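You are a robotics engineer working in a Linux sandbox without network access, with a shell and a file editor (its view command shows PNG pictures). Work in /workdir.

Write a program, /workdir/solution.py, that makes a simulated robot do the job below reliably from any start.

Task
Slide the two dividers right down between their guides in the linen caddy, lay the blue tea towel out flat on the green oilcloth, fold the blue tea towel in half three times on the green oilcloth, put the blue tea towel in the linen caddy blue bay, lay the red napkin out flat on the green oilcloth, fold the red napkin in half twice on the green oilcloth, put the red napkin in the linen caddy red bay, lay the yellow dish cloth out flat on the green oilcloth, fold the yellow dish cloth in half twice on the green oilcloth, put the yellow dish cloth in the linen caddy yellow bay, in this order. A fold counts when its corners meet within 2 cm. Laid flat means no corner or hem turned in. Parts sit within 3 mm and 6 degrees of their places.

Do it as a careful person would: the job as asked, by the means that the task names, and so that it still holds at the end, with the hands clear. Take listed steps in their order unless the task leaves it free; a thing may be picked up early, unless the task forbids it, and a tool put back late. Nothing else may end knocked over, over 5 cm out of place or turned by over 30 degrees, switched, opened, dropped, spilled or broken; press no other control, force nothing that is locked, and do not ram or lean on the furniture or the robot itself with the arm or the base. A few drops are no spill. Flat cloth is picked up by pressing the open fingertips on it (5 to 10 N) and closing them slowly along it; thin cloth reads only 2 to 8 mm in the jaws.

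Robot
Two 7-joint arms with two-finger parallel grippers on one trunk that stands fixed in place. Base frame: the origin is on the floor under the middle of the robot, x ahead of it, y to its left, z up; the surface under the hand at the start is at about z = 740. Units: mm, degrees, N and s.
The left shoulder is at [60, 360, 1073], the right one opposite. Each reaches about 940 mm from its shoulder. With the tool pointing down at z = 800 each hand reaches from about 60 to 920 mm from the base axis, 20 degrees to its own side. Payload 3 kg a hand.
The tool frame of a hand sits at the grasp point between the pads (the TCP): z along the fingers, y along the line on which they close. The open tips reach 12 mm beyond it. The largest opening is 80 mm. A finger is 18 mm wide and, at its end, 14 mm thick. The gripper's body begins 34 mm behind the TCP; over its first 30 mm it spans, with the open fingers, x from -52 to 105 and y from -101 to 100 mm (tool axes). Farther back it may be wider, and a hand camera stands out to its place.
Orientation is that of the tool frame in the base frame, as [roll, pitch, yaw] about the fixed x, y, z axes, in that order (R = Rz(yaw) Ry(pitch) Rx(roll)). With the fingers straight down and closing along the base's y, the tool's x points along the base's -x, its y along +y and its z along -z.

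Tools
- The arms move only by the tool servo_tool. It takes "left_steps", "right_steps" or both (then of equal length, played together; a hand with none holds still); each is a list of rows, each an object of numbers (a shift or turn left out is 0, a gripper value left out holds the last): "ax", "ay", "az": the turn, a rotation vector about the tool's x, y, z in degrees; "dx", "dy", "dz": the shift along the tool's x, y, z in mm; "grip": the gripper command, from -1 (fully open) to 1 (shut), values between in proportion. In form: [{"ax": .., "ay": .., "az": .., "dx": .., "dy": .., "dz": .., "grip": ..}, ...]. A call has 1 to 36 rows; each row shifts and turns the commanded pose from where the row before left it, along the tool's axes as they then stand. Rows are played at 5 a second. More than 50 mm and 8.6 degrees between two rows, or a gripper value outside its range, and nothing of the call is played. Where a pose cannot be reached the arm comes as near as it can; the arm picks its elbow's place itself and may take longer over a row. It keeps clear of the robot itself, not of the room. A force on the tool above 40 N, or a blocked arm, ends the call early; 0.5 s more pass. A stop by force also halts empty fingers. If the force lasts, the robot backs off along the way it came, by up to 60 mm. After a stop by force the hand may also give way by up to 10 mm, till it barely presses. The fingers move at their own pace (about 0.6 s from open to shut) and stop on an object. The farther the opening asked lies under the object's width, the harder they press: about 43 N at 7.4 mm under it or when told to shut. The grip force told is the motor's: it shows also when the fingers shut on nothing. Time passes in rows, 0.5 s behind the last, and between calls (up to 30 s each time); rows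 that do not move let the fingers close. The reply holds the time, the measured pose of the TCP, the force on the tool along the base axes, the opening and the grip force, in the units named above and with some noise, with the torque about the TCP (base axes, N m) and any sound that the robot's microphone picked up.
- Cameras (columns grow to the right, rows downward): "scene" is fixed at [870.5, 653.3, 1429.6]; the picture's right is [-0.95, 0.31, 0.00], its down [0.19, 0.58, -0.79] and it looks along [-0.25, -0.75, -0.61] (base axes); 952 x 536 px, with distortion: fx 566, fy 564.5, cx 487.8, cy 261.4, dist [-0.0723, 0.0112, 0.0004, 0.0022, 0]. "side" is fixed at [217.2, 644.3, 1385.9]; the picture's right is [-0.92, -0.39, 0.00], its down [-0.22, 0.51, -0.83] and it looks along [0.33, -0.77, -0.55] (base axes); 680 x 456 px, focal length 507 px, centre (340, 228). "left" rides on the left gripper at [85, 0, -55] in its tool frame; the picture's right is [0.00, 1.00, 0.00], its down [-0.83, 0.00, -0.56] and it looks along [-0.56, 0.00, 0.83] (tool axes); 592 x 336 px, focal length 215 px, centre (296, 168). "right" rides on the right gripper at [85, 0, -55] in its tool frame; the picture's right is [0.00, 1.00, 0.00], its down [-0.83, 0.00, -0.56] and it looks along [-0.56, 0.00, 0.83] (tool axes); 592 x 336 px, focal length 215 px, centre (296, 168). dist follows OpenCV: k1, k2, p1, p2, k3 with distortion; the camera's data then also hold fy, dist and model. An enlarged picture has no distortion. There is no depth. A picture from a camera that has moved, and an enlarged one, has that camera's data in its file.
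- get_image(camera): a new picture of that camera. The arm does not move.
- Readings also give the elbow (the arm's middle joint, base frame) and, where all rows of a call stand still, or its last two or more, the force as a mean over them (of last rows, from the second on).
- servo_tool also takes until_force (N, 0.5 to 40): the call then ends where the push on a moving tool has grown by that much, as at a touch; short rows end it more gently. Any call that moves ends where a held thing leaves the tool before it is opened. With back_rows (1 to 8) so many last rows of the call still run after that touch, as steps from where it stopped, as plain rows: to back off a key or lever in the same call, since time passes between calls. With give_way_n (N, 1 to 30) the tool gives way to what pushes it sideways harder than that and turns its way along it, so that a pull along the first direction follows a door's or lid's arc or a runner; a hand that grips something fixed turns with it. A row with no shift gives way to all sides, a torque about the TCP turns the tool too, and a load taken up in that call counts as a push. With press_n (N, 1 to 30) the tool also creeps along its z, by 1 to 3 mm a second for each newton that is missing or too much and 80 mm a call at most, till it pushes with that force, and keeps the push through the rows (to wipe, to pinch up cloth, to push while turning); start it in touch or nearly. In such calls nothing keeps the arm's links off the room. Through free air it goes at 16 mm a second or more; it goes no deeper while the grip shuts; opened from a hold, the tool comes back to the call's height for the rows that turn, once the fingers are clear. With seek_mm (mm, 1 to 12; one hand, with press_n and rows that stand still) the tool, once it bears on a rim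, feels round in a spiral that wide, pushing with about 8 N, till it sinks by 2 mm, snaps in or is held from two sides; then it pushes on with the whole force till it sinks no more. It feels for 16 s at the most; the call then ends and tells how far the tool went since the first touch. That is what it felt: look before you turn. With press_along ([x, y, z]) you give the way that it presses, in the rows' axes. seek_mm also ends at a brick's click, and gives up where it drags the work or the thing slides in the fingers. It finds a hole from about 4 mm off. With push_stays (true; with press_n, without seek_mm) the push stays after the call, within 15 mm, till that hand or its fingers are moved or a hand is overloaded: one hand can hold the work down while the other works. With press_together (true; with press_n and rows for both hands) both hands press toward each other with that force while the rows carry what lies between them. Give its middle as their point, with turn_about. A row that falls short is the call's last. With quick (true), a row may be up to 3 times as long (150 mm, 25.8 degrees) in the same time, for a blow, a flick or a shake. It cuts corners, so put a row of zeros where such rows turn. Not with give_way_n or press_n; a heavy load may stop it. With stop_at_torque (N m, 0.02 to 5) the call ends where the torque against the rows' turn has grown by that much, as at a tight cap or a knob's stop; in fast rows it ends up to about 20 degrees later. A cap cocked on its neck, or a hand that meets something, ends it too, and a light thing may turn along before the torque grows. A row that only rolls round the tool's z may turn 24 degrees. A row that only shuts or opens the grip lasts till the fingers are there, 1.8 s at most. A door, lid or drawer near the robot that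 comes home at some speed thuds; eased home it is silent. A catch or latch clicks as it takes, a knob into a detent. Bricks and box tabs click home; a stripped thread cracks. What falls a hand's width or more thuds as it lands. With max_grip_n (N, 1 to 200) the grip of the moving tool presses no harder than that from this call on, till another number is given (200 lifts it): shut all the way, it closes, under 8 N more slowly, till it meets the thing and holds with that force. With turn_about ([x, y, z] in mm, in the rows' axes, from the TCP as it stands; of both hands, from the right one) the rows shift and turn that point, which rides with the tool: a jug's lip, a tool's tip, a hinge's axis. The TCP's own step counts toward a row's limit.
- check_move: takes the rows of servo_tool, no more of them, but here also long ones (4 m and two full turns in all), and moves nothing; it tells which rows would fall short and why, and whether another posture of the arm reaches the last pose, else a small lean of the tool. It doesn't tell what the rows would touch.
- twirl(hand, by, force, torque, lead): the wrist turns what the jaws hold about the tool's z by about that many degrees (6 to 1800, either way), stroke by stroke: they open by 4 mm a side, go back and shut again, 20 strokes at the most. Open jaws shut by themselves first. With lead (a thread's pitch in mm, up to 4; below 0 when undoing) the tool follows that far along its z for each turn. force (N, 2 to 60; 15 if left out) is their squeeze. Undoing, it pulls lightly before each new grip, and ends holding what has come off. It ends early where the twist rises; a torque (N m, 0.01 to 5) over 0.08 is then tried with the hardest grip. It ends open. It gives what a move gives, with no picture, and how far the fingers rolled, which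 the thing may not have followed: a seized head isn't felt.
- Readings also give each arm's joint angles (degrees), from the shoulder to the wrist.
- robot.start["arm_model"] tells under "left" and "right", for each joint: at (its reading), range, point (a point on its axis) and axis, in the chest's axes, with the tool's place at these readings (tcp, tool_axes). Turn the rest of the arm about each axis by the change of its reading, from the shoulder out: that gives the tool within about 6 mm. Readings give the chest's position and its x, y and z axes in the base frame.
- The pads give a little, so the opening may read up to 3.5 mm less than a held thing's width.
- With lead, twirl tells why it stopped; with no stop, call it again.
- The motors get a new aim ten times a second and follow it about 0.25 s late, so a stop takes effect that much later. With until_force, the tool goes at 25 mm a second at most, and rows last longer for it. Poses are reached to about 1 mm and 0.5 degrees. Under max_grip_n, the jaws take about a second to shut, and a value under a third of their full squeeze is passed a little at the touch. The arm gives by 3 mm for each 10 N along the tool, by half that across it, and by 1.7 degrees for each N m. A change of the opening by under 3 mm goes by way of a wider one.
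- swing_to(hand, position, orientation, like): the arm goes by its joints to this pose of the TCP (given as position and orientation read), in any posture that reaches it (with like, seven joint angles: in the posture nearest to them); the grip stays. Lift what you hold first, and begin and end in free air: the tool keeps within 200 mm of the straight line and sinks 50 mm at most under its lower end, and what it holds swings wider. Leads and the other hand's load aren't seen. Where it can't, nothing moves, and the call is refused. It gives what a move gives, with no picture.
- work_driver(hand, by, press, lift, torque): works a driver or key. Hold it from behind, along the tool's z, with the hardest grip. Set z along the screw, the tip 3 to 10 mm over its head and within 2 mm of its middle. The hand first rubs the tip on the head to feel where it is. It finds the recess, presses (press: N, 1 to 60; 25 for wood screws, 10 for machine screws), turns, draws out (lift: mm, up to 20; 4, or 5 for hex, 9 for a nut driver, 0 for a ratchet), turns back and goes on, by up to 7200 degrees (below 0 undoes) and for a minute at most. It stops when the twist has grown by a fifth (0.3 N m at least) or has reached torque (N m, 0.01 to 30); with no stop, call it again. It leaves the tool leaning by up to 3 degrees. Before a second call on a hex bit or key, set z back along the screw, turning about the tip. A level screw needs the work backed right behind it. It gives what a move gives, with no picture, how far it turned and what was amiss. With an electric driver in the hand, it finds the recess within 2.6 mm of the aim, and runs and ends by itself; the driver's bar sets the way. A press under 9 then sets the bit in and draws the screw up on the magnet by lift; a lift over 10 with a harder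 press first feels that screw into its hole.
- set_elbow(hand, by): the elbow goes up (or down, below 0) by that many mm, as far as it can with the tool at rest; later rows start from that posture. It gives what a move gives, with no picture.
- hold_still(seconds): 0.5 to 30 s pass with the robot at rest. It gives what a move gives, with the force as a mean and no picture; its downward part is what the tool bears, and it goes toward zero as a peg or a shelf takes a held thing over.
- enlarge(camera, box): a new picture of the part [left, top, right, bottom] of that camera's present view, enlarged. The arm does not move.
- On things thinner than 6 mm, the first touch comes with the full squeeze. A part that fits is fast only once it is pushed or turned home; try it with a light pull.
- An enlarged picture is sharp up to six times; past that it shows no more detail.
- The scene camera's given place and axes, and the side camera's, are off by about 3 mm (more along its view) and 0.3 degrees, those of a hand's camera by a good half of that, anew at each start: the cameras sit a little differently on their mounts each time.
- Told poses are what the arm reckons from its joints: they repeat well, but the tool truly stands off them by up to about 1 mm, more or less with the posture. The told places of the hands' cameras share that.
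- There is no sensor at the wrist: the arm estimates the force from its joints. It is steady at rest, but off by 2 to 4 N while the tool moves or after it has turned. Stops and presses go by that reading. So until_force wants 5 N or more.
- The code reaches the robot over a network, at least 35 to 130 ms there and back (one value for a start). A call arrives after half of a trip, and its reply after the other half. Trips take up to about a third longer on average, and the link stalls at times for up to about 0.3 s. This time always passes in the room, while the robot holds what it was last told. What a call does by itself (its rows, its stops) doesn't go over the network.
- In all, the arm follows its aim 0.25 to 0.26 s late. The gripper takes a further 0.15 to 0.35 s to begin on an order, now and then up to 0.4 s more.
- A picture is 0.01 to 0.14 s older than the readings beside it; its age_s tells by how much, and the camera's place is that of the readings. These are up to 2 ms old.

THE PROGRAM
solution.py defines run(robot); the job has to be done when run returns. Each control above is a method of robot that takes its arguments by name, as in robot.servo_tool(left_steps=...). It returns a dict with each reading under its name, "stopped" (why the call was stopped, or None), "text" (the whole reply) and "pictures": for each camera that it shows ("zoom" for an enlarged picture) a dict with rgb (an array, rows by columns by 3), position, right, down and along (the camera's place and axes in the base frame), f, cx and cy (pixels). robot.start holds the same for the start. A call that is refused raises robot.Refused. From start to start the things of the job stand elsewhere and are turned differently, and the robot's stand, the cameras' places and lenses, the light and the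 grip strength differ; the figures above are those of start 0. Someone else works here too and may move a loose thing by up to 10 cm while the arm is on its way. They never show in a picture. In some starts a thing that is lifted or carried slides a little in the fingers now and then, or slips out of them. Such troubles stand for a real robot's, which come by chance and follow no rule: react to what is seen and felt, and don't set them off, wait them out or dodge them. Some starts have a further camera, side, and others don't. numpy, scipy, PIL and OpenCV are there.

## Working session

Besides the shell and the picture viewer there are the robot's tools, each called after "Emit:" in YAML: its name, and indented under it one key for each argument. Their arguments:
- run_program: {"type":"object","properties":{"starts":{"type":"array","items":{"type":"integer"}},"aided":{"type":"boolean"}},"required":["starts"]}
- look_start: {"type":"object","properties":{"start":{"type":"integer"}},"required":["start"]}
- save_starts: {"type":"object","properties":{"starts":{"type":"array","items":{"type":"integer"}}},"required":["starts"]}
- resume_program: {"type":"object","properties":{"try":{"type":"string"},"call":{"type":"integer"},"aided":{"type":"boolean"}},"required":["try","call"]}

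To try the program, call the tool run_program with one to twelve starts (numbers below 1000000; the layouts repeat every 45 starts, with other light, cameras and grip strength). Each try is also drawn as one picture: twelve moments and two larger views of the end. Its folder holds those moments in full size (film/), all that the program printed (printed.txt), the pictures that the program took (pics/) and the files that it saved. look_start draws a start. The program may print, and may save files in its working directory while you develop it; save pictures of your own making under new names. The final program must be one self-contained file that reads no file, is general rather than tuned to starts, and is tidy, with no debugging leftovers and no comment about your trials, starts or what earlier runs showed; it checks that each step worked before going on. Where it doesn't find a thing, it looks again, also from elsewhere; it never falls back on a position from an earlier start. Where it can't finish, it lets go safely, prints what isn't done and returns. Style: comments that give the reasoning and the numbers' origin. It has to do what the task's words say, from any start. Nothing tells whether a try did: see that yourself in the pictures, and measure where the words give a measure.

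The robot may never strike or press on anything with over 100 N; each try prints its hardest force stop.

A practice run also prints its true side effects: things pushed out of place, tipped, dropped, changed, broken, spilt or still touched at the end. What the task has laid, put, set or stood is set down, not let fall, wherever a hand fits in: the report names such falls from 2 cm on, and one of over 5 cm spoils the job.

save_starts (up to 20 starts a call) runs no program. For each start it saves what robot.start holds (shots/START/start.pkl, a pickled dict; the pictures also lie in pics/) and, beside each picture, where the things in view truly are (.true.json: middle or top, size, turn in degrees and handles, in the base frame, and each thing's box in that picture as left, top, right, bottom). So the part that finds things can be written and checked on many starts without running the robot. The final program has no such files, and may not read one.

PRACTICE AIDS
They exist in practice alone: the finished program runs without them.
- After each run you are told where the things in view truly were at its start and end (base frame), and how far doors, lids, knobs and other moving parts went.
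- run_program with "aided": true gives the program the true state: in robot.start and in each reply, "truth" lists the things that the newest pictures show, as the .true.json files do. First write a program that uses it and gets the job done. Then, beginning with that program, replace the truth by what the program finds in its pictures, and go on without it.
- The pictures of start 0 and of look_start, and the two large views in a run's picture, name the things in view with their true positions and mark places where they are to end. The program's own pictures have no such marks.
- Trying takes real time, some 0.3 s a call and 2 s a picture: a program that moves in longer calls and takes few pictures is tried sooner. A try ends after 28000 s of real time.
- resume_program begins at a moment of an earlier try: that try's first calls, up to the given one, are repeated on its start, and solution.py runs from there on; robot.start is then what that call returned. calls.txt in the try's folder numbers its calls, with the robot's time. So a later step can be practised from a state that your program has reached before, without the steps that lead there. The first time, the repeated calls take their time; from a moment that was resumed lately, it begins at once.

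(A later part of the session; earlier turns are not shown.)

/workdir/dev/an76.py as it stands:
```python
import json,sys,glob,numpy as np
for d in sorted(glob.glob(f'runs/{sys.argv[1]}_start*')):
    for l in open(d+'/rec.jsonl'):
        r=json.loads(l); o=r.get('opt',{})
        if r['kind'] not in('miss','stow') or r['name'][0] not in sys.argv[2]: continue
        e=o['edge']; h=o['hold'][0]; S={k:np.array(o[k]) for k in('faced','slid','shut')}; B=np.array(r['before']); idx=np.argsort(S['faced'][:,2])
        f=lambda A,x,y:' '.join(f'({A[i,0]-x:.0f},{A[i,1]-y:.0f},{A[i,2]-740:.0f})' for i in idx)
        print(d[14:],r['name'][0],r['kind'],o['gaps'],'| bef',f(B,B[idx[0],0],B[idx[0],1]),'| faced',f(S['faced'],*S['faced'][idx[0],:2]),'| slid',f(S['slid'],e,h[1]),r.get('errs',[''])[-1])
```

```bash
cd /workdir; cat src/60_spread.py
```

```text
# ---------------------------------------------------------------------------------------------
# Laying a cloth out flat
# ---------------------------------------------------------------------------------------------

class Spreader(Pincher):
    """Cloth is always trailed toward the outer finger. The other way, it would turn over about
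    the pinch, and the held hem would end rolled in."""

    def __init__(self, bench):
        super().__init__(bench)
        self.chance = np.random.default_rng(0)      # varies the choice when one keeps failing
        self.last_holds = []

    # ----- with one hand

    def drape(self, cloth, sight, hands=HANDS, noise=0.2):
        """Lifts the cloth by one tip and trails it across the oilcloth: that draws it out, with a
        corner at the trailing end, and gives two hands room to work."""
        choices = []
        for vertex, hand in itertools.product(sight.vertices, hands):
            # Off the oilcloth, only the side of a heap that faces it is known to be free.
            beyond = max(0.0, vertex.xy[1] - max(sight.ring[:, 1].mean() + 30, self.bench.middle[1] + self.bench.half[1]))
            for grasp in self.grasps(hand, tip_hold(vertex), sight)[:1]:
                worth = 2 * squareness(vertex) - vertex.angle / 90 - 0.3 * grasp.cost - beyond / 5
                choices.append((worth + self.chance.normal(0, noise), hand, grasp))
        if not choices or max(choice[0] for choice in choices) < -4:
            depth = ndimage.distance_transform_edt(sight.mask)
            inside = sight.grid.xy[np.unravel_index(depth.argmax(), depth.shape)]
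            choices = [(-grasp.cost, hand, grasp) for hand in hands for angle in (0, 90)
                       for grasp in self.grasps(hand, Hold(inside, toward(angle), 40, -25, 50), sight)[:1]]
        if not choices:
            raise Trouble(f"the {cloth.name} is out of reach")
        _, hand, grasp = max(choices, key=lambda choice: choice[0])
        dbg_draw({hand: grasp}, 'drape')                                                    #DBG
        self.arms.move({OTHER[hand]: self.bench.aside(OTHER[hand])}, speed=550)
        self.trail(cloth, hand, self.pinch({hand: grasp}))
        self.last_holds = []

    # ----- with two hands

    @staticmethod
    def hanging_yaws(stances):
        """The yaws that keep both holds untwisted once the hands are abreast, as far as the hands'
        bodies allow, and how many degrees are left over."""
        twist = wrap(90 - heading(stances["left"].xy - stances["right"].xy))
        wanted = {hand: SIDE[hand] * (stance.yaw + twist) for hand, stance in stances.items()}
        least = 45 if dist(stances["left"].xy, stances["right"].xy) > 240 else 70
        yaws = {hand: float(np.clip(yaw, -180 + least, -least)) for hand, yaw in wanted.items()}
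        return ({hand: SIDE[hand] * yaws[hand] for hand in HANDS},
                sum(abs(yaws[hand] - wanted[hand]) for hand in HANDS))

    def workable(self, grasps):
        """Whether the arms stay apart on the way to these grasps, in them and on the way up."""
        down = each(grasps, lambda grasp: grasp.stance)
        shut = each(grasps, lambda grasp: grasp.stance.moved(inner_way(grasp.stance, grasp.sense) * grasp.jaws / 2))
        if min(room_between(down), room_between(shut)) < 24:
            return False
        aloft = self.abreast(self.hanging_yaws(shut)[0], self.bench.middle[0], TOUCH + 300,
                             dist(shut["left"].xy, shut["right"].xy))
        ways = [{hand: self.bench.lookout(hand).blend(down[hand].level(self.bench.CRUISE), share) for hand in HANDS}
                for share in (0.5, 0.75)] + [self.wheeled(shut, aloft, share) for share in (0.33, 0.66, 1)]
        return min(map(room_between, ways)) > 14

    def choose(self, pairs, sight, noise):
        """The best pair that the hands can take, with their grasps, or None."""
        best, best_worth = None, 0.0
        ranked = sorted(((pair.worth + self.chance.normal(0, noise), pair) for pair in pairs), key=lambda p: -p[0])
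        for worth, pair in ranked[:14]:
            if worth < best_worth:
                break
            choices = []
            for left, right in (pair.holds, pair.holds[::-1]):
                twist = abs(wrap(90 - heading(left.xy - right.xy)))
                if twist < 115:
                    for both in itertools.product(self.grasps("left", left, sight)[:7], self.grasps("right", right, sight)[:7]):
                        # Abreast, the hands face each other: their outer fingers must be on one side.
                        if both[0].sense != both[1].sense:
                            grasps = dict(zip(HANDS, both))
                            wring = self.hanging_yaws(each(grasps, lambda grasp: grasp.stance))[1]
                            cost = both[0].cost + both[1].cost + twist / 60 + wring / 30 + 4 * bool(pair.hem and both[1].sense > 0)
                            choices.append((worth - 0.02 * cost, grasps))
            for worth, grasps in sorted(choices, key=lambda choice: -choice[0])[:14]:
                if worth > best_worth and self.workable(grasps):
                    best, best_worth = (pair, grasps), worth
        return best

    def spread(self, cloth, pair, grasps, open_wide):
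        """Lifts the cloth by two holds, pulls it taut and trails it onto the oilcloth."""
        middle, half = self.bench.middle, self.bench.half
        jaws = self.pinch(grasps)
        held = self.arms.stances()
        yaws = self.hanging_yaws(held)[0]
        way = grasps["right"].sense
        width = dist(held["left"].xy, held["right"].xy)
        taken = jaws + max(hold.tail for hold in pair.holds)

        def hanging_length():
            if pair.hem:
                return cloth.length + cloth.width - pair.hem - taken
            # The wider the holds are apart, the nearer they are to a diagonal, and the less hangs.
            return float(np.clip(cloth.length + cloth.width - width - 2 * taken + 20, 0.72 * cloth.width, cloth.length))

        up = {hand: eased_reach(hand, stance.moved(UP * 110)) for hand, stance in held.items()}
        self.arms.glide(up, 0.8)
        top = TOUCH + hanging_length() + 45
        aloft = self.abreast(yaws, middle[0] + 20, top, width - 4)
        self.arms.trace(lambda share: self.wheeled(up, aloft, share), 1.8)
        # The hands part till the cloth pulls back, and no farther than the oilcloth has room for.
        widest = min(pair.hem - 20 if pair.hem else math.hypot(cloth.length, cloth.width), 2 * half[1] - 60)
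        if widest > width:
            taut = self.abreast(yaws, middle[0] + 20, top, widest)
            self.arms.play(self.arms.route([(taut, 40)]), until_force=6)
        say('taut', [(self.arms.gap(h), self.arms.state[h + '_grasp_force']) for h in HANDS], round(dist(*[s.xy for s in self.arms.stances().values()])))   #DBG
        if not all(map(self.holding, HANDS)):
            raise Trouble("the cloth slipped out")
        width = dist(*[stance.xy for stance in self.arms.stances().values()]) - 4
        length = hanging_length()
        top = TOUCH + length + 15
        over_edge = way < 0 and open_wide and pair.hem
        end_z = TOUCH + (30 if over_edge else 22)

        def placed(x, z):
            return self.leaning_back(lambda back: self.abreast(yaws, x, z, width, -back), 0)

        if way > 0:
            # The stand may reach 25 mm over the oilcloth's far edge.
            last = middle[0] + min(half[0] - 50 - taken, (length - taken) / 2 + 5)
            legs = self.over_edge(lambda x, z, back: self.abreast(yaws, x, z, width, -back), top + 20, TOUCH + 36, min(length, 270), 0)
            self.arms.glide(legs[0][0], 1.6)
            self.arms.follow(self.arms.route(legs[1:] + [(placed(last, end_z), 150)]))
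        else:
            # With no edge to draw it over, the hem meets the table at a shallow angle and is drawn on.
            last = max(middle[0] - 15 - (length - taken) / 2, middle[0] - half[0] + taken + 25)
            if over_edge:
                last = self.bench.table_edge + 5
            first = min(last + length + 55, middle[0] + half[0] + 10)
            self.arms.glide(self.abreast(yaws, first, top, width), 1.3)
            self.arms.trace(lambda share: placed(first + (last - first) * share,
                                                 np.interp(share, (0, 0.22, 1), (top, top - 42, end_z))), 1.8)
        self.last_holds = [stance.xy for stance in self.arms.stances().values()]
        D.opt.update(way=way, edge=bool(over_edge), laid=own(cloth.name))                   #DBG
        if over_edge:
            self.work_jaws(HANDS, 3, [30, 55, 55])
        else:
            self.undo(HANDS, jaws)

    # ----- sliding, which leaves no crease

    def drag(self, hands, span, *goals):
        """Presses shut fingers on the cloth with about 10 N, and takes it with them through the
        goals, each a middle and a heading for the line between the hands."""
        way = [(span.centre, span.line)]
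        for centre, line in goals:
            old_centre, old_line = way[-1]
            shares = np.linspace(0, 1, 3 + int(max(dist(centre, old_centre) / 24, abs(line - old_line) / 8)))[1:]
            way += [(old_centre + (centre - old_centre) * share, old_line + (line - old_line) * share) for share in shares]

        def touching(centre, line, splay):
            stances = facing(Span(centre, line, span.width, splay), TOUCH)
            return {hand: skimming(eased_reach(hand, stances[hand], 14), 0, LAYER) for hand in hands}

        splay = 0
        if len(hands) == 2:
            splay = next((splay for splay in range(0, 16, 3)
                          if min(room_between(touching(*place, splay)) for place in way) > 10), 15)
            self.swoop(touching(*way[0], splay), 0)
        else:
            self.arms.move({OTHER[hands[0]]: self.bench.aside(OTHER[hands[0]])},
                           *[each(touching(*way[0], 0), lambda stance: stance.moved(UP * rise)) for rise in (100, 25, 8)], speed=300, gap=0)
        depths = [-2.0, -0.6, 0.6, 1.5] + [GIVE * 10] * len(way)
        stations = [each(touching(*place, splay), lambda stance: stance.moved(-UP * depth)) for place, depth in zip(4 * way[:1] + way, depths)]
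        self.arms.follow({hand: [station[hand] for station in stations] for hand in hands})
        self.last_holds = [way[-1][0] + turned(xy - span.centre, way[-1][1] - span.line) for xy in self.last_holds]

    def draw_in(self, sight):
        """Slides a cloth that hangs over the table's edge back onto the oilcloth. It is drawn by its far
        end, because fingers that push outward from close to their shoulder dig in and jam."""
        inner = sight.grid.xy[ndimage.distance_transform_edt(sight.mask) > min(24, sight.area / 1000)]
        inner = inner[np.abs(inner[:, 1] - self.bench.middle[1]) < 135]
        if not len(inner):
            return False
        left, right = (inner[(inner @ (1, SIDE[hand] * 0.8)).argmax()] for hand in HANDS)
        both = left[1] - right[1] > max(150, 1.5 * abs(left[0] - right[0]))
        far = inner[inner[:, 0].argmax()]
        span = Span((left + right) / 2, heading(left - right), dist(left, right), 0) if both else Span(far, 90, 0, 0)
        shift = vec(min(125, self.bench.middle[0] + self.bench.half[0] - 45 - sight.ring[:, 0].max()),
                    np.clip(self.bench.middle[1] - 5 - (sight.ring[:, 1].min() + sight.ring[:, 1].max()) / 2, -30, 30))
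        if shift[0] < 30:
            return False
        dbg_draw(facing(span, TOUCH), 'in')                                                 #DBG
        self.drag(HANDS if both else ["left" if far[1] > 0 else "right"], span, (span.centre + shift, span.line))
        return True

    def wipe(self, frame, flap):
        """Pushes the near hem over the table's edge, by a third of the cloth at most. What was tucked
        under, as far in as `flap`, falls open there, and the edge strokes it flat as it is drawn in."""
        overhang = np.clip(flap + 50, 70, frame.lengths.min() / 3)
        out = frame.normals[NEAR]
        span = Span(frame.along(NEAR, [0.5])[0] - out * (overhang + 35), wrap(heading(out) - 90, 90),
                    min(frame.lengths[NEAR] - 50, 270), 0)
        dbg_draw(facing(span, TOUCH), 'wipe')                                               #DBG
        self.last_holds = []
        self.drag(HANDS, span, (vec(self.bench.table_edge + 35, self.bench.middle[1] - 2), 90))

    def rotate(self, frame, sense, quarters):
        """Turns the cloth by quarters, anticlockwise if `sense` is 1, where its corners sweep clear
        of the caddy and the stand."""
        pivot = self.bench.middle - ((50, 10) if quarters == 1 else (70, -4))
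        across = wrap(heading(frame.normals[LEFT]), 90)
        span = Span(frame.centre, across - 45 * sense, 0.98 * frame.lengths.min(), 0)
        dbg_draw(facing(span, TOUCH), 'rot')                                                #DBG
        for quarter in range(quarters):
            if quarter:
                self.arms.move(each(self.arms.stances(), lambda stance: stance.moved(UP * 60)), speed=200)
                span = span._replace(centre=pivot, line=90 - 45 * sense)
            goals = [(pivot, span.line), (pivot, 90 + 45 * sense), (self.bench.middle - (25, 4), 90 + 45 * sense)]
            self.drag(HANDS, span, *(goals[1:2] if quarters == 1 else goals[quarter:quarter + 2]))

    def centre(self, frame):
        """Slides the cloth to the oilcloth's middle, with the fingers on the half that leads."""
        goal = self.bench.middle - (15, 0)
        lead = frame.normals[FAR] * np.clip(goal[0] - frame.centre[0], -40, 70)
        span = Span(frame.centre + lead, wrap(heading(frame.normals[LEFT]), 90), 220, 0)
        dbg_draw(facing(span, TOUCH), 'mid')                                                #DBG
        self.drag(HANDS, span, (goal + turned(lead, 90 - span.line), 90))

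    # ----- smoothing

    def brush(self, sight, strokes):
        for start, end in sorted(strokes, key=lambda stroke: -stroke[1][1]):
            way, jaws = unit(end - start), min(dist(start, end), 76.0)
            choices = [(grasp.cost + 0.5 * (SIDE[hand] * (end[1] - self.bench.middle[1]) < 0), hand, grasp) for hand in HANDS
                       for grasp in self.grasps(hand, Hold(start - 14 * way, -way, 20, -jaws, jaws), sight)]
            if choices:
                _, hand, grasp = min(choices, key=lambda choice: choice[0])
                self.stroke(hand, start, grasp.stance, grasp.sense, jaws)

    @staticmethod
    def flaws(cloth, frame):
        """The strokes that would lay down what is missing from the outline, with how much that is.
        A flap reaches as far in from its crease as the outline misses."""
        found = []
        for corner, missing in zip(frame.corners, frame.missing(frame.corners)):
            if missing > 8:
                way = unit(corner - frame.centre)
                found.append((missing, corner - way * (2 * missing + 14), corner + way * 4))
        wanted = (cloth.length, cloth.width) if frame.lengths[0] > frame.lengths[1] else (cloth.width, cloth.length)
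        for side, normal in enumerate(frame.normals):
            depth, point = frame.dent(side)
            if depth > 10:
                found.append((depth, point - normal * (2 * depth + 14), point + normal * 4))
            # A side that is too short has a hem turned in, or standing, at one of its ends.
            short = wanted[side % 2] - frame.lengths[side]
            if short > 15:
                for end, way in zip(frame.along(side, (0, 1)), (-left_of(normal), left_of(normal))):
                    found.append((short, end - way * (short + 14) - normal * 16, end + way * (short + 4) - normal * 16))
        return found

    @staticmethod
    def side_pairs(cloth, frame, last_holds):
        """For a cloth that lies nearly open: its sides, the soundest first."""
        missing = frame.missing(frame.corners)
        pairs = []
        for side, normal in enumerate(frame.normals):
            hem = min(cloth.length, cloth.width, key=lambda size: abs(size - frame.lengths[side]))
            if hem != cloth.length:
                continue
            ends = missing[[side, (side + 1) % 4]]
            holds = []
            for corner, gone, way in zip(frame.along(side, (0, 1)), ends, (left_of(normal), -left_of(normal))):
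                point = corner + way * (13 + 1.3 * max(0.0, gone - 8))
                while frame.missing([point])[0] > 1 and dist(point, corner) < 150:
                    point = point - normal * 2
                holds.append(Hold(point, -normal, 0, TAIL, JAWS))
            worth = 1.3 + 0.1 * abs(normal[0]) - 0.008 * (ends.sum() + frame.dent(side)[0])
            # What the last pinches left is best mended by letting it hang from the opposite side.
            if last_holds:
                worth -= 0.2 * unit(np.mean(last_holds, axis=0) - frame.centre) @ normal
            pairs.append(Pair(worth, holds, hem))
        return pairs

    def crimp(self, sight, corner, way):
        """A corner that was once turned over curls up again however often it is smoothed. So it is
        stroked out, bent the other way by a pinch, and opened. `way` leads into the cloth."""
        choices = [(grasp.cost + 0.5 * (SIDE[hand] * (corner[1] - self.bench.middle[1]) < 0), hand, grasp) for hand in HANDS
                   for grasp in self.grasps(hand, Hold(corner, way, 20, 9, JAWS), sight)]
        if choices:
            _, hand, grasp = min(choices, key=lambda choice: choice[0])
            dbg_draw({hand: grasp}, 'crimp')                                                #DBG
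            stations = [{hand: eased_reach(hand, grasp.stance.moved(at(way * 44, rise)))} for rise in (100, 30, 4)]
            stations[0][OTHER[hand]] = self.bench.aside(OTHER[hand])
            self.arms.follow(self.arms.route(list(zip(stations + [{hand: grasp.stance.moved(UP * 3)}], (550, 350, 120, 80)))), JAWS)
            self.close({hand: grasp}, JAWS, 10)
            self.undo([hand], JAWS + 6)
        return bool(choices)

    def mend(self, cloth, sight, frame, flaws, tried):
        """One step toward opening what is turned in, without lifting the cloth. It is noted in `tried`,
        whether it comes off or not. Tells whether there was a step left to try."""
        def due(step, most):
            if tried.count(step) < most:
                tried.append(step)
                return True
            return False

        if (np.abs(frame.corners - self.bench.middle) > self.bench.half - (4, 7)).any() and due("centre", 3):
            self.centre(frame)
            return True
        wiped = [step for step in tried if step != "centre"][-1:] == ["wipe"]
        missing = frame.missing(frame.corners)
        standing = (sight.parallax(frame.corners) > 2.6) & (missing > 7.5)
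        if wiped:
            standing[2:] |= missing[2:] > 12        # what is still turned in there lies on top
        if standing.any() and due("crimp", 3):
            ways = [unit(-frame.normals[k] - frame.normals[k - 1]) for k in range(4)]
            if any([self.crimp(sight, frame.corners[k], ways[k]) for k in np.flatnonzero(standing)]):
                return True
        under = (missing > 8) & ~standing | (missing > 16)
        short = [(cloth.length, cloth.width)[side % 2] - frame.lengths[side] for side in range(4)]
        # The hem that hung free in the last spreading is the sound one, as a rule.
        held = [bool(self.last_holds) and unit(np.mean(self.last_holds, axis=0) - frame.centre) @ normal > 0.5
                for normal in frame.normals]
        hems = [frame.dent(side)[0] > 10 or max(short[side - 1], short[side - 3]) > 15 and not held[side - 2]
                for side in range(4)]
        square = cloth.length == cloth.width
        if (hems[NEAR] or under[2:].any()) and not wiped and due("wipe", 2):
            self.wipe(frame, max(1.45 * missing[2:].max(), short[LEFT], short[RIGHT], 2 * frame.dent(NEAR)[0]))
        elif ((under[:2].any() or hems[FAR] or square and (hems[LEFT] or hems[RIGHT]))
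              and tried.count("wipe") < 2 and due("rotate", 1 + square)):
            self.rotate(frame, 1 if under[1] or hems[LEFT] else -1, 2 - square)
        elif flaws and due("brush", 1):
            dbg_draw({}, 'brush', flaws)                                                    #DBG
            self.brush(sight, [flaw[1:] for flaw in flaws])
        else:
            return False
        return True

    def lay_flat(self, cloth):
        """Returns the sight of the cloth once it lies flat on the oilcloth."""
        tried, relaid, best_share, stuck, shoves, lost, mendable = [], 0, 0.0, 0, 0, 0, 45
        self.last_holds = []
        for _ in range(60):
            try:
                sight = self.bench.look(cloth)
                if sight and (sight.ring[:, 0] < self.bench.table_edge + 7).sum() > 30 and self.draw_in(sight):
                    continue
                if sight is None or (np.abs(sight.grid.xy[sight.mask] - self.bench.middle) > self.bench.half + 15).any(-1).mean() > 0.3:
                    if not self.fetch(cloth):
                        lost += 1
                        if lost > 2:
                            break
                        if self.bench.astray_in_caddy(cloth)[1].sum() > 1500:
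                            self.rescue(cloth)
                    continue
                if shoves < 3:
                    shoves += 1
                    if self.make_room(cloth, sight):
                        continue
                    shoves -= 1
                share = sight.area / (cloth.length * cloth.width)
                stuck = 0 if share > min(best_share + 0.05, 0.75) else stuck + 1
                best_share = max(share, best_share)
                pairs = pairs_of(sight.ring, sight.vertices, cloth, self.last_holds)
                if share > 0.75:
                    frame = Frame(sight.ring)
                    flaws = self.flaws(cloth, frame)
                    lengthwise = cloth.length == cloth.width or frame.lengths[0] > frame.lengths[1]
                    worst = max([0.0] + [flaw[0] for flaw in flaws])
                    dbg_frame(frame, flaws)                                                 #DBG
                    if 12 < worst < 30 and lengthwise and share > 0.94 and self.bench.overlook(f"the {cloth.name} has a corner turned in"):
                        return sight
                    if worst < mendable and lengthwise and share > 0.82 and self.mend(cloth, sight, frame, flaws, tried):
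                        continue
                    if worst < 12 and lengthwise and frame.skew < 26 and share > 0.94:
                        dbg_draw({}, 'FLAT'); closeup(self.bench, sight, 'c')               #DBG
                        return sight
                    mendable = 75 if lengthwise and share > 0.85 else mendable
                    relaid += 2 if tried else 1
                    pairs = self.side_pairs(cloth, frame, self.last_holds) + [pair._replace(worth=pair.worth - 0.3) for pair in pairs]
                    # What has outlasted all that is held in by its crease; the cloth is shaken up anew.
                    if relaid > 5:
                        pairs, relaid, mendable = [], 0, 45
                tried = []
                choice = self.choose(pairs, sight, 0.02 + 0.03 * stuck) if stuck < 4 and share > 0.28 or stuck == 1 else None
                if choice:
                    dbg_draw(choice[1], f"{'A' if choice[0].hem else 'D'}{choice[0].worth:.2f}")   #DBG
                    self.spread(cloth, *choice, share > 0.66)
                else:
                    self.drape(cloth, sight, noise=0.2 + 0.2 * stuck)
                    best_share = 0.0
            except MISHAPS as trouble:
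                say('TROUBLE', trouble if isinstance(trouble, Trouble) else traceback.format_exc()); D.opt['trouble'] = str(trouble)[:60]               #DBG
                self.let_go(cloth)
                self.last_holds = []
        raise Trouble(f"the {cloth.name} could not be laid flat")

    def fetch(self, cloth):
        """Finds a cloth that lies beside the oilcloth, and drapes it over that. Tells whether it was found."""
        middle, half = self.bench.middle, self.bench.half
        places = [middle + offset for offset in ((40, half[1] + 90), (-90, half[1] + 160), (200, half[1] + 140), (half[0] + 40, 0))]
        for _ in range(8):
            place = places.pop(0)
            hand = "left" if place[1] > 0 else "right"
            self.arms.move({OTHER[hand]: self.bench.aside(OTHER[hand])}, gap=80)
            # A hand that falls short of its lookout still sees the place from there.
            with contextlib.suppress(Trouble):
                self.arms.move({hand: eased_reach(hand, viewpoint(place, 450, 0, 20))}, gap=80)
            sight = self.bench.see(cloth, [hand], place, TABLE + 8)
            if sight and dist(sight.ring.mean(0), place) < 60:
                self.drape(cloth, sight, [hand])
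                return True
            if sight:
                places.insert(0, sight.ring.mean(0))
            if not places:
                break
        return False

    def rescue(self, cloth):
        """Takes a cloth that has fallen into the caddy back to the oilcloth: by a part that shows in
        another bay, else from its own. The fingers keep clear of the dividers and walls."""
        for shift in (0, 40, -40, 0, 20):
            sight = self.bench.look(cloth)
            if sight and sight.area > 0.07 * cloth.length * cloth.width and sight.room(sight.ring.mean(0)) > 40:
                return
            try:
                self.arms.move({"left": self.bench.aside("left")})
                grid, mask = self.bench.astray_in_caddy(cloth)
                depth = ndimage.distance_transform_edt(mask)
                depth *= np.any([in_bay(bay, grid.xy, vec(-18, -42)) for bay in self.bench.bays.values()], axis=0)
                place = (grid.xy[np.unravel_index(depth.argmax(), depth.shape)] if depth.max() > 12
                         else self.bench.bays[cloth.colour].centre + (0, shift))
                stance = eased_reach("right", Stance(at(place, FLOOR + 12)))
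                self.arms.move({"right": eased_reach("right", stance.moved(UP * 110))}, {"right": stance.moved(UP * 55)}, gap=66)
                self.arms.feel("right", stance, 10)
                self.arms.grip(["right"], [50, 35, 20, 0, 0])
                say('rescue', place, depth.max(), self.arms.stance('right').spot, self.arms.gap('right'))   #DBG
                if self.holding("right"):
                    self.trail(cloth, "right", JAWS)
            except Trouble as trouble:
                say('RESCUE', trouble)                                                      #DBG
                self.let_go(cloth)
```

```bash
cd /workdir; sed -i "s/        e=o\['edge'\]/        if 'edge' not in o or 'faced' not in o or 'shut' not in o: print(d[14:],r['kind'],r['name'],list(o)); continue\n        e=o['edge']/" dev/an76.py; python3 dev/an76.py 076 bry; python3 dev/an72.py 076 bry | head -40; grep -h -A0 "excess" runs/076*/log.txt | head -70
```

```text
103 b miss [4.6] | bef (0,0,1) (-8,-1,6) (-13,0,39) (-3,0,43) | faced (0,0,1) (1,-8,6) (-8,-17,32) (-8,-4,38) | slid (-5,42,1) (-5,34,6) (-18,22,29) (-17,34,36) 
103 b miss [3.3] | bef (0,0,1) (1,-6,7) (-10,-10,35) (-13,2,38) | faced (0,0,1) (0,-6,7) (-20,-12,29) (-20,1,34) | slid (6,43,1) (6,36,7) (-17,26,23) (-17,38,30) 
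108 b miss [4.3] | bef (0,0,2) (-4,-1,4) (7,-4,9) (3,2,25) | faced (0,0,1) (0,-4,3) (-6,1,5) (-17,-6,21) | slid (0,30,1) (2,26,3) (-6,31,7) (-16,23,20) 
108 b miss [4.1] | bef (0,0,2) (0,-4,4) (-9,2,5) (-12,2,20) | faced (0,0,2) (0,-4,4) (-9,2,5) (-12,2,20) | slid (-0,34,1) (-0,30,3) (-10,36,3) (-18,35,18) 
108 b miss [4.6] | bef (0,0,2) (0,-4,4) (-10,3,5) (-12,4,19) | faced (0,0,2) (0,-4,4) (-10,3,5) (-12,4,19) | slid (-4,33,1) (-4,30,3) (-14,37,1) (-20,38,14) 
108 stow blue ['reachdown', 'laid']
108 stow red ['reachdown', 'laid']
117 b miss [4.5] | bef (0,0,8) (12,5,9) (9,6,29) (14,5,23) | faced (0,0,6) (-6,11,9) (-23,-2,19) (-13,11,20) | slid (8,23,6) (2,35,9) (-17,24,19) (-8,33,21) 
117 stow blue ['reachdown', 'laid']
119 b miss [4.6] | bef (0,0,3) (-4,1,4) (-9,4,28) (5,5,30) | faced (0,0,2) (-1,-4,3) (-17,-15,22) (-14,2,28) | slid (-2,34,1) (-3,30,3) (-21,20,18) (-19,36,25) 
119 b miss [3.3] | bef (0,0,1) (-2,-6,4) (-13,-8,21) (-16,2,24) | faced (0,0,1) (-2,-6,4) (-13,-8,21) (-16,2,24) | slid (0,35,1) (-3,29,3) (-18,28,18) (-20,37,20) 
119 stow blue ['reachdown', 'laid']
94 b miss [4.6] | bef (0,0,1) (2,0,3) (0,-1,10) (-1,1,14) | faced (0,0,1) (-1,3,3) (-11,-3,4) (-14,-3,8) | slid (-4,33,1) (-4,36,3) (-16,30,6) (-18,30,9) 
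94 stow blue ['reachdown', 'laid']
94 stow red ['reachdown', 'laid']
97 b miss [3.6] | bef (0,0,1) (-10,2,2) (-9,1,28) (7,-1,30) | faced (0,0,1) (-2,-10,2) (-17,-16,23) (-12,2,27) | slid (2,34,1) (0,25,2) (-18,17,19) (-14,34,27) 
97 b miss [3.1] | bef (0,0,1) (-2,-10,2) (-23,-15,16) (-21,-2,24) | faced (0,0,1) (-2,-10,2) (-23,-15,16) (-21,-2,24) | slid (5,39,1) (3,29,2) (-20,25,13) (-18,38,21) 
97 b miss [3.8] | bef (0,0,1) (-2,-10,2) (-24,-15,17) (-23,-1,23) | faced (0,0,1) (-3,-10,2) (-26,-13,17) (-23,1,23) | slid (4,38,1) (1,28,2) (-22,25,16) (-20,39,22) 
97 b miss [3.6] | bef (0,0,1) (-3,2,2) (-10,-2,17) (-2,-4,17) | faced (0,0,1) (-2,-3,2) (-15,-26,8) (-4,-6,14) | slid (9,45,1) (7,43,2) (-13,21,-1) (-3,39,9) 
97 b miss [4.6] | bef (0,0,1) (-2,-3,2) (-15,-17,11) (-14,-7,13) | faced (0,0,1) (-2,-3,2) (-15,-17,11) (-14,-7,13) | slid (1,47,1) (0,45,2) (-17,32,5) (-14,41,8) 
97 stow blue ['reachdown', 'laid']
99 b miss [3.0] | bef (0,0,3) (-5,0,8) (-12,5,29) (1,1,31) | faced (0,0,2) (-2,-4,4) (-19,-14,19) (-15,-3,25) | slid (2,38,2) (2,34,4) (-16,23,17) (-14,34,22) 
99 b miss [4.0] | bef (0,0,2) (-2,-4,4) (-15,-12,23) (-13,-4,26) | faced (0,0,2) (-2,-4,4) (-15,-12,23) (-13,-4,26) | slid (4,40,2) (2,36,3) (-14,28,19) (-12,36,23) 
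99 b miss [4.0] | bef (0,0,2) (-2,-3,3) (-24,-13,27) (-25,-4,27) | faced (0,0,2) (-1,-4,3) (-23,-10,24) (-24,-2,25) | slid (4,45,3) (4,41,5) (-20,30,26) (-22,36,30) 
076:103 b MISS [4.6] 21.0
076:103 b MISS [3.3] 23.0
076:108 b MISS [4.3] 21.0
076:108 b MISS [4.1] 23.0
076:108 b MISS [4.6] 25.0
076:108 b g [7.0] 6.5 ov 21.0 in 52.0 rd -78 astr 0 spread 16 16 18 21 21 21
      shut (-12,32,23) (-12,34,26) (-12,28,39) (-0,20,49)
      after (-56,61,1) (-58,62,3) (-41,61,17) (-39,54,32)
076:108 r g [3.2] 3.0 ov 21.0 in 48.0 rd -70 astr 0 spread 21 20 25 43 28 33
      shut (-8,48,13) (-10,43,23) (-16,67,27) (-4,56,33)
      after (-79,67,1) (-80,60,6) (-73,92,1) (-76,81,9)
076:117 b MISS [4.5] 21.0
076:117 b g [6.3] 5.2 ov 23.0 in 52.0 rd -88 astr 0 spread 11 15 9 25 25 6
      shut (1,34,13) (1,38,16) (-7,38,35) (1,38,42)
      after (-39,59,7) (-38,63,10) (-41,65,18) (-39,65,24)
076:119 b MISS [4.6] 21.0
076:119 b MISS [3.3] 23.0
076:119 b g [5.9] 5.6 ov 25.0 in 52.0 rd -83 astr 0 spread 17 19 12 12 13 13
      shut (-3,35,12) (-1,31,17) (-7,41,41) (-7,31,42)
      after (-49,67,3) (-49,61,6) (-52,74,24) (-53,65,24)
076:94 b MISS [4.6] 21.0
076:94 b g [5.5] 5.2 ov 23.0 in 52.0 rd -85 astr 2316 spread 14 16 11 10 9 7
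      shut (-4,28,13) (-2,34,16) (-10,28,39) (-8,31,45)
      after (-49,65,1) (-49,67,3) (-55,64,8) (-52,67,11)
076:94 r g [3.2] 3.2 ov 21.0 in 48.0 rd -67 astr 0 spread 13 12 13 11 12 11
      shut (-4,33,24) (-4,34,28) (-6,41,33) (-2,29,36)
      after (-64,65,1) (-63,68,1) (-63,73,2) (-65,62,5)
076:97 b MISS [3.6] 21.0
076:97 b MISS [3.1] 23.0
076:97 b MISS [3.8] 25.0
076:97 b MISS [3.6] 21.0
076:97 b MISS [4.6] 23.0
076:97 b g [6.1] 5.2 ov 25.0 in 52.0 rd -78 astr 0 spread 16 19 12 16 17 6
      shut (-6,44,6) (-6,40,8) (-14,40,30) (-10,33,37)
      after (-44,71,1) (-46,69,2) (-47,70,17) (-46,65,19)
076:99 b MISS [3.0] 21.0
076:99 b MISS [4.0] 23.0
076:99 b MISS [4.0] 25.0
[269 t=431 r=878] excess [ 6.6 -0.  -0.4  3.1]
--
[293 t=467 r=970] excess [-3.7 30.1 -0.7  9.8]
--
[536 t=879 r=1993] excess [4.4 1.9 5.  6. ]
--
[560 t=916 r=2088] excess [ 0.2 19.8 -1.7  1.3]
--
[165 t=266 r=525] excess [7.5 1.2 8.2 0.8]
--
[189 t=300 r=610] excess [ 3.5 18.8  2.5  0.7]
--
[329 t=530 r=1151] excess [7.3 1.  7.5 3.1]
--
[353 t=567 r=1298] excess [-1.3 19.1  3.9  7.2]
--
[484 t=780 r=1781] excess [-3.6  3.4  4.7  2.2]
--
[507 t=815 r=1842] excess [  3.9 -10.4   3.8 -14.7]
--
[189 t=285 r=517] excess [ 6.6 -0.4  7.4  2.2]
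--
[215 t=327 r=607] excess [-1.1 20.4  1.6  3.1]
--
[290 t=464 r=893] excess [5.3 0.2 3.8 2. ]
--
[316 t=508 r=1000] excess [-1.3 25.8  1.2  4.7]
--
[527 t=877 r=1844] excess [ 7.3 -1.2  2.5  1.3]
--
[553 t=922 r=1946] excess [ 1.3 15.8 -0.5  2.5]
--
[126 t=197 r=444] excess [ 7.6 -0.4  1.7  0.6]
--
[150 t=234 r=530] excess [ 0.  20.4  1.1 -4.3]
--
[388 t=649 r=1597] excess [4.9 1.6 0.4 1. ]
--
[412 t=683 r=1667] excess [ -1.7  11.8   1.2 -11.5]
--
[324 t=557 r=1429] excess [ 8.9 -0.1  7.7  0.4]
--
[348 t=595 r=1494] excess [ 4.6 18.6  2.3  4. ]
--
[562 t=946 r=2274] excess [-3.1 -3.1  1.1 -0.3]
--
[586 t=983 r=2375] excess [ 5.2  0.8 -0.8 -0.8]
--
[413 t=709 r=1606] excess [ 6.3  2.1 -0.1  1.8]
--
[437 t=745 r=1698] excess [-1.1 29.5  0.7 -0.3]
--
[182 t=285 r=653] excess [7.1 1.8 2.7 3.4]
--
[206 t=323 r=741] excess [-1.5 21.9 -0.8  4.1]
--
[385 t=637 r=1624] excess [4.5 1.8 4.7 1.8]
--
[409 t=674 r=1697] excess [-1.5 23.3 -3.  -4.7]
--
[192 t=322 r=704] excess [ 8.4 -0.9  7.5 -0.4]
--
[216 t=359 r=794] excess [ 4.2 17.6  3.7 -4.6]
--
[347 t=568 r=1373] excess [-0.5 -2.6  7.7 -2. ]
--
[371 t=606 r=1459] excess [  3.4   9.9   4.7 -10.1]
--
[566 t=937 r=2216] excess [ 3.1 -2.7  5.5 -1.2]
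--
```

```bash
cd /workdir; cat dev/dbg.py | head -150; cat dev/an72.py; cat dev/e18.py
```

```text
import os, re, time, json, pickle, traceback
np.set_printoptions(precision=1,suppress=True,linewidth=200)
class Cut(BaseException): pass
class D:
    cut=1e9
    truth=None; t0=time.time(); k=0; t=0; n=0; log=None; opt={}; last=None; frame=None
    start=int((re.findall(r'start(\d+)',os.getcwd()) or [0])[-1]); rng=np.random.default_rng([start,int((re.findall(r'runs/(\d+)',os.getcwd()) or [0])[-1])])
def say(*a):
    if D.log is None: D.log=open('log.txt','w',buffering=1)
    print(f'[{D.n} t={D.t:.0f} r={time.time()-D.t0:.0f}]',*a,file=D.log)
def rec(kind,**k):
    with open('rec.jsonl','a') as f: f.write(json.dumps(dict(kind=kind,call=D.n,t=D.t,pic=D.k,**k),default=lambda x:np.asarray(x).tolist())+'\n')
def opt(key,*values):
    D.opt[key]=values[D.rng.integers(len(values))]; return D.opt[key]
def dbg_call(arms,tool,reply):
    D.n+=1; D.t=reply.get('time_s',D.t)
    if 'truth' in reply: D.truth=reply['truth']
    if D.t>D.cut: raise Cut()
    s=reply.get('stopped')
    if tool=='servo_tool': print(D.n,round(D.t,1),*[reply[h+k] for h in HANDS for k in ('_finger_gap','_grasp_force')],(s or '')[:70],file=open('grip.txt','a'))
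    if s and 'as much as' not in s: say('STOP',tool,re.sub(r'stopped in |; the comm.*|\(the readings.*','',s)[:110],*[np.round(reply.get(h+k)).astype(int).tolist() for h in HANDS for k in ('_position','_joint angles')])
    if tool=='servo_tool':
        for k,v in reply.items():
            if 'short' in k or 'sound' in k or 'heard' in k: say('NOTE',k,str(v)[:160])
def thing(name):
    t=[t for t in D.truth or [] if t['name']==name]; return t[0] if t else None
def own(name):
    t=thing(name); return np.zeros((0,3)) if t is None else np.array(t['own_corners'])
def tell(name):
    t=thing(name)
    return '' if t is None else f"own {[[int(x) for x in c] for c in t['own_corners']]} open {t['lies_open']} top {t['top_z']}".replace(', ',',')
def snap(tag,rgb):
    D.k+=1; cv2.imwrite(f'v{D.k:03d}_{tag}.jpg',np.ascontiguousarray(rgb[:,:,::-1]),[cv2.IMWRITE_JPEG_QUALITY,90])
def dbg_sight(bench,cloth,sight,plans):
    D.last=(bench,cloth,sight,plans,thing(cloth.name)); D.frame=None; share=sight.area/cloth.length/cloth.width
    say('look',D.k+1,f'{share:.2f}',tell(cloth.name)); rec('look',name=cloth.colour,share=share,truth=thing(cloth.name),opt=D.opt); D.opt={}
def dbg_frame(frame,flaws):
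    D.frame=frame; rec('frame',lengths=frame.lengths,corners=frame.corners,missing=frame.missing(frame.corners),dents=[frame.dent(k)[0] for k in range(4)],skew=frame.skew,flaws=len(flaws))
def dbg_draw(grasps,text,strokes=()):
    bench,cloth,s,plans,truth=D.last; g=s.grid; im=plans[0].copy(); px=lambda q:tuple(int(x) for x in g.cells(q[:2])[::-1]); D.opt['act']=text; say('act',text,D.opt.get('stands',''),np.round(D.frame.missing(D.frame.corners)) if D.frame else '')
    cv2.polylines(im,[np.int32([px(q) for q in s.ring])],True,(255,255,0),1)
    if D.frame is not None: cv2.polylines(im,[np.int32([px(q) for q in D.frame.corners])],True,(255,255,255),1)
    else:
        for v in s.vertices: cv2.putText(im,f'{v.angle:.0f}',px(v.xy-inward(v)*16+vec(5,-10)),0,0.6,(255,255,255) if squareness(v)<0.5 else (0,255,0),1+(squareness(v)>0.5))
    for c in truth['own_corners'] if truth else []: cv2.circle(im,px(c),5,(0,255,255) if c[2]<747 else (255,128,0),-1)
    for h,p in grasps.items():
        p=getattr(p,'stance',p); d=left_of(toward(p.yaw)); cv2.line(im,px(p.xy-d*20),px(p.xy+d*20),(255,0,255) if h=='left' else (255,0,0),4)
    for f in strokes: cv2.arrowedLine(im,px(f[-2]),px(f[-1]),(0,255,0),2)
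    cv2.putText(im,f'{s.area/cloth.length/cloth.width:.2f} {text}',(150,26),0,0.9,(255,255,255),2); snap('look',im)
    pickle.dump(dict(plans=[cv2.imencode('.jpg',p,[1,95])[1] for p in plans],ring=s.ring,origin=g.origin,truth=truth,O=bench.middle,name=cloth.name),open(f'look{D.k:03d}.pkl','wb'))
def closeup(b,sight,tag):
    lo,hi=sight.ring.min(0)-15,sight.ring.max(0)+15
    for h in HANDS: snap(tag,b.zoom(h,[[x,y,745] for x in (lo[0],hi[0]) for y in (lo[1],hi[1])]).rgb)
def tipshot(b,hands):
    for h in hands: snap('t',b.arms.call('enlarge',camera=h,box=[146,120,446,290])['pictures']['zoom']['rgb'])
def errs(c): return [round(x) for x in sorted(dist(c[i,:2],c[j,:2]) for i,j in itertools.combinations(range(4),2))] if len(c) else []
def sideshot(b,hand,hanging):
    p=b.arms.stance(hand).spot; snap('s',b.zoom(OTHER[hand],[p+(x,y,z) for x in (-70,70) for y in (-70,70) for z in (0,-hanging-30)]).rgb)
def dbg_fold(b,cloth,sight,F,layers,o,before,a0):
    G=Frame(sight.ring); D.frame=G; closeup(b,sight,'f'); c=own(cloth.name)
    rec('fold',name=cloth.colour,layers=layers,opt=o,before=before,after=c,errs=errs(c),l0=F.lengths,l1=G.lengths,c0=F.corners,c1=G.corners,ratio=sight.area/a0,missing=G.missing(G.corners),top=thing(cloth.name)['top_z'])
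    say('fold',layers,errs(c),round(sight.area/a0,2))
def dbg_stow(b,cloth,bay,before,astray):
    o=dict(D.opt); c=own(cloth.name)
    rec('stow',name=cloth.colour,opt=o,before=before,after=c,errs0=errs(before),errs=errs(c),bay=bay,truth=thing(cloth.name),astray=astray); say('stow',errs(before),errs(c),astray)
def dbg_turned(b,F):
    p=F.along(RIGHT,[0.5])[0]; snap('u',b.zoom('left',[[p[0]+x,p[1]+y,755] for x in (-100,100) for y in (-30,150)]).rgb); D.opt['preswept']=own(D.last[1].name); D.opt['pretop']=thing(D.last[1].name)['top_z']
def prof(b,h='right'): snap('t',b.arms.call('enlarge',camera=h,box=[116,90,476,295])['pictures']['zoom']['rgb'])
def dividers(): return [t for t in D.truth or [] if t['name']=='divider']
def dbg_stray(pictures,evidence,pose,score,area):
    ims=[]
    for p,e in zip(pictures,evidence):
        im=p.rgb.copy(); m=p.silhouette(block(pose[:3],(93,23,3),*pose[3:])); im[m&~(cv2.erode(m.astype(np.uint8),disc(1))>0)]=(0,255,0); ims.append(np.vstack([im,np.dstack([np.uint8(127+127*e)]*3)]))
    snap('y',np.hstack(ims)); t=min(dividers(),key=lambda t:dist(t['centre'],pose[:3]),default=None)
    say('stray',D.k,pose,f'{score:.0f}/{area:.0f}={score/max(area,1):.2f}',t and (np.round(t['centre']),t.get('size'),t.get('turn_deg',t.get('turn'))))
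    pickle.dump(dict(p=[(p.__dict__) for p in pictures],e=evidence),open(f'stray{D.k:03d}.pkl','wb'))
D.drops=0
def dbg_drop(f,legs,view):
    if D.drops<=0 or getattr(D,'dropped',None)==len(f.filled): return
    if not legs or D.rng.random()<0.55:
        D.drops-=1; D.dropped=len(f.filled); tr=f.arms.route(legs+[({'right':view},200)])['right']; k=D.rng.integers(3 if legs else 0,len(tr)); say('DROP at',tr[k].spot)
        f.arms.play({'right':tr[:k+2]},[0]*k+[22]*len(tr[k:k+2])); raise Trouble('dropped on purpose')
D.shots=0
import json,sys,glob,numpy as np
np.set_printoptions(precision=0,suppress=True,linewidth=220)
for d in sorted(glob.glob(f'runs/{sys.argv[1]}_start*')):
    for l in open(d+'/rec.jsonl'):
        r=json.loads(l); o=r.get('opt',{})
        if r['kind']=='look': prev=o
        if r['kind'] not in('stow','miss'): continue
        if r['kind']=='stow': o={**prev,**o}
        if len(sys.argv)>2 and r['name'][0] not in sys.argv[2]: continue
        if r['kind']=='miss': print(d[5:].replace('_start',':'),r['name'][0],'MISS',o.get('gaps'),o.get('over')); continue
        e=o['edge']; hy=o['hold'][0][1]; S={k:np.array(o[k]) for k in ('slid','shut','up','laid')}; S['after']=np.array(r['after']); idx=np.argsort(S['shut'][:,2])
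        sp=lambda c:max(np.hypot(*(a-b)[:2]) for a in c for b in c)
        print(d[5:].replace('_start',':'),r['name'][0],'g',o['gaps'],o['upgap'],'ov',o['over'],'in',o['inset'],'rd',o['reachdown'] and round(o['reachdown']),'astr',r['astray'],'spread',r['errs0'][-1],*[round(sp(S[k])) for k in S])
        for k in ('shut','after'):
            ref=np.array([e,hy,740]) if k=='shut' else np.array([*r['bay'],746]); print('     ',k,' '.join('(%.0f,%.0f,%.0f)'%tuple(c-ref) for c in S[k][idx]))
def main(robot):
    b=Bench(robot); a=b.arms; sp=Spreader(b); fo=Folder(b); D.truth=robot.start.get('truth'); b.middle=vec(*O); b.half=vec(200,235); b.stand=b.middle+(300,-60); b.table_edge=b.middle[0]-215
    b.white={'left':vec(-0.22,-0.22),'right':vec(-0.27,-0.2)}
    C=b.middle+(83,-355); b.bays={'blue':Bay(C+(-178,0),vec(1,0),134),'yellow':Bay(C+(-18,0),vec(1,0),150),'red':Bay(C+(160,0),vec(1,0),170)}; D.scoop=0; D.jaws=44
    body(b,a,sp,fo)
def run(robot):
    try: main(robot)
    except Exception: say(traceback.format_exc())
O=(571,-90)
def one(b,fo,cloth,count,way,alone=False,turn=0,insets=(11,19)):
    s=b.look(cloth); F=Frame(s.ring); D.frame=F; before=own(cloth.name)
    fo.halve(cloth,F,count,[np.argmax(np.dot(F.normals,way))],(0,0) if alone else insets,alone,turn); o=dict(D.opt); t=b.look(cloth); dbg_fold(b,cloth,t,F,2**count,o,before,s.area); return t
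```

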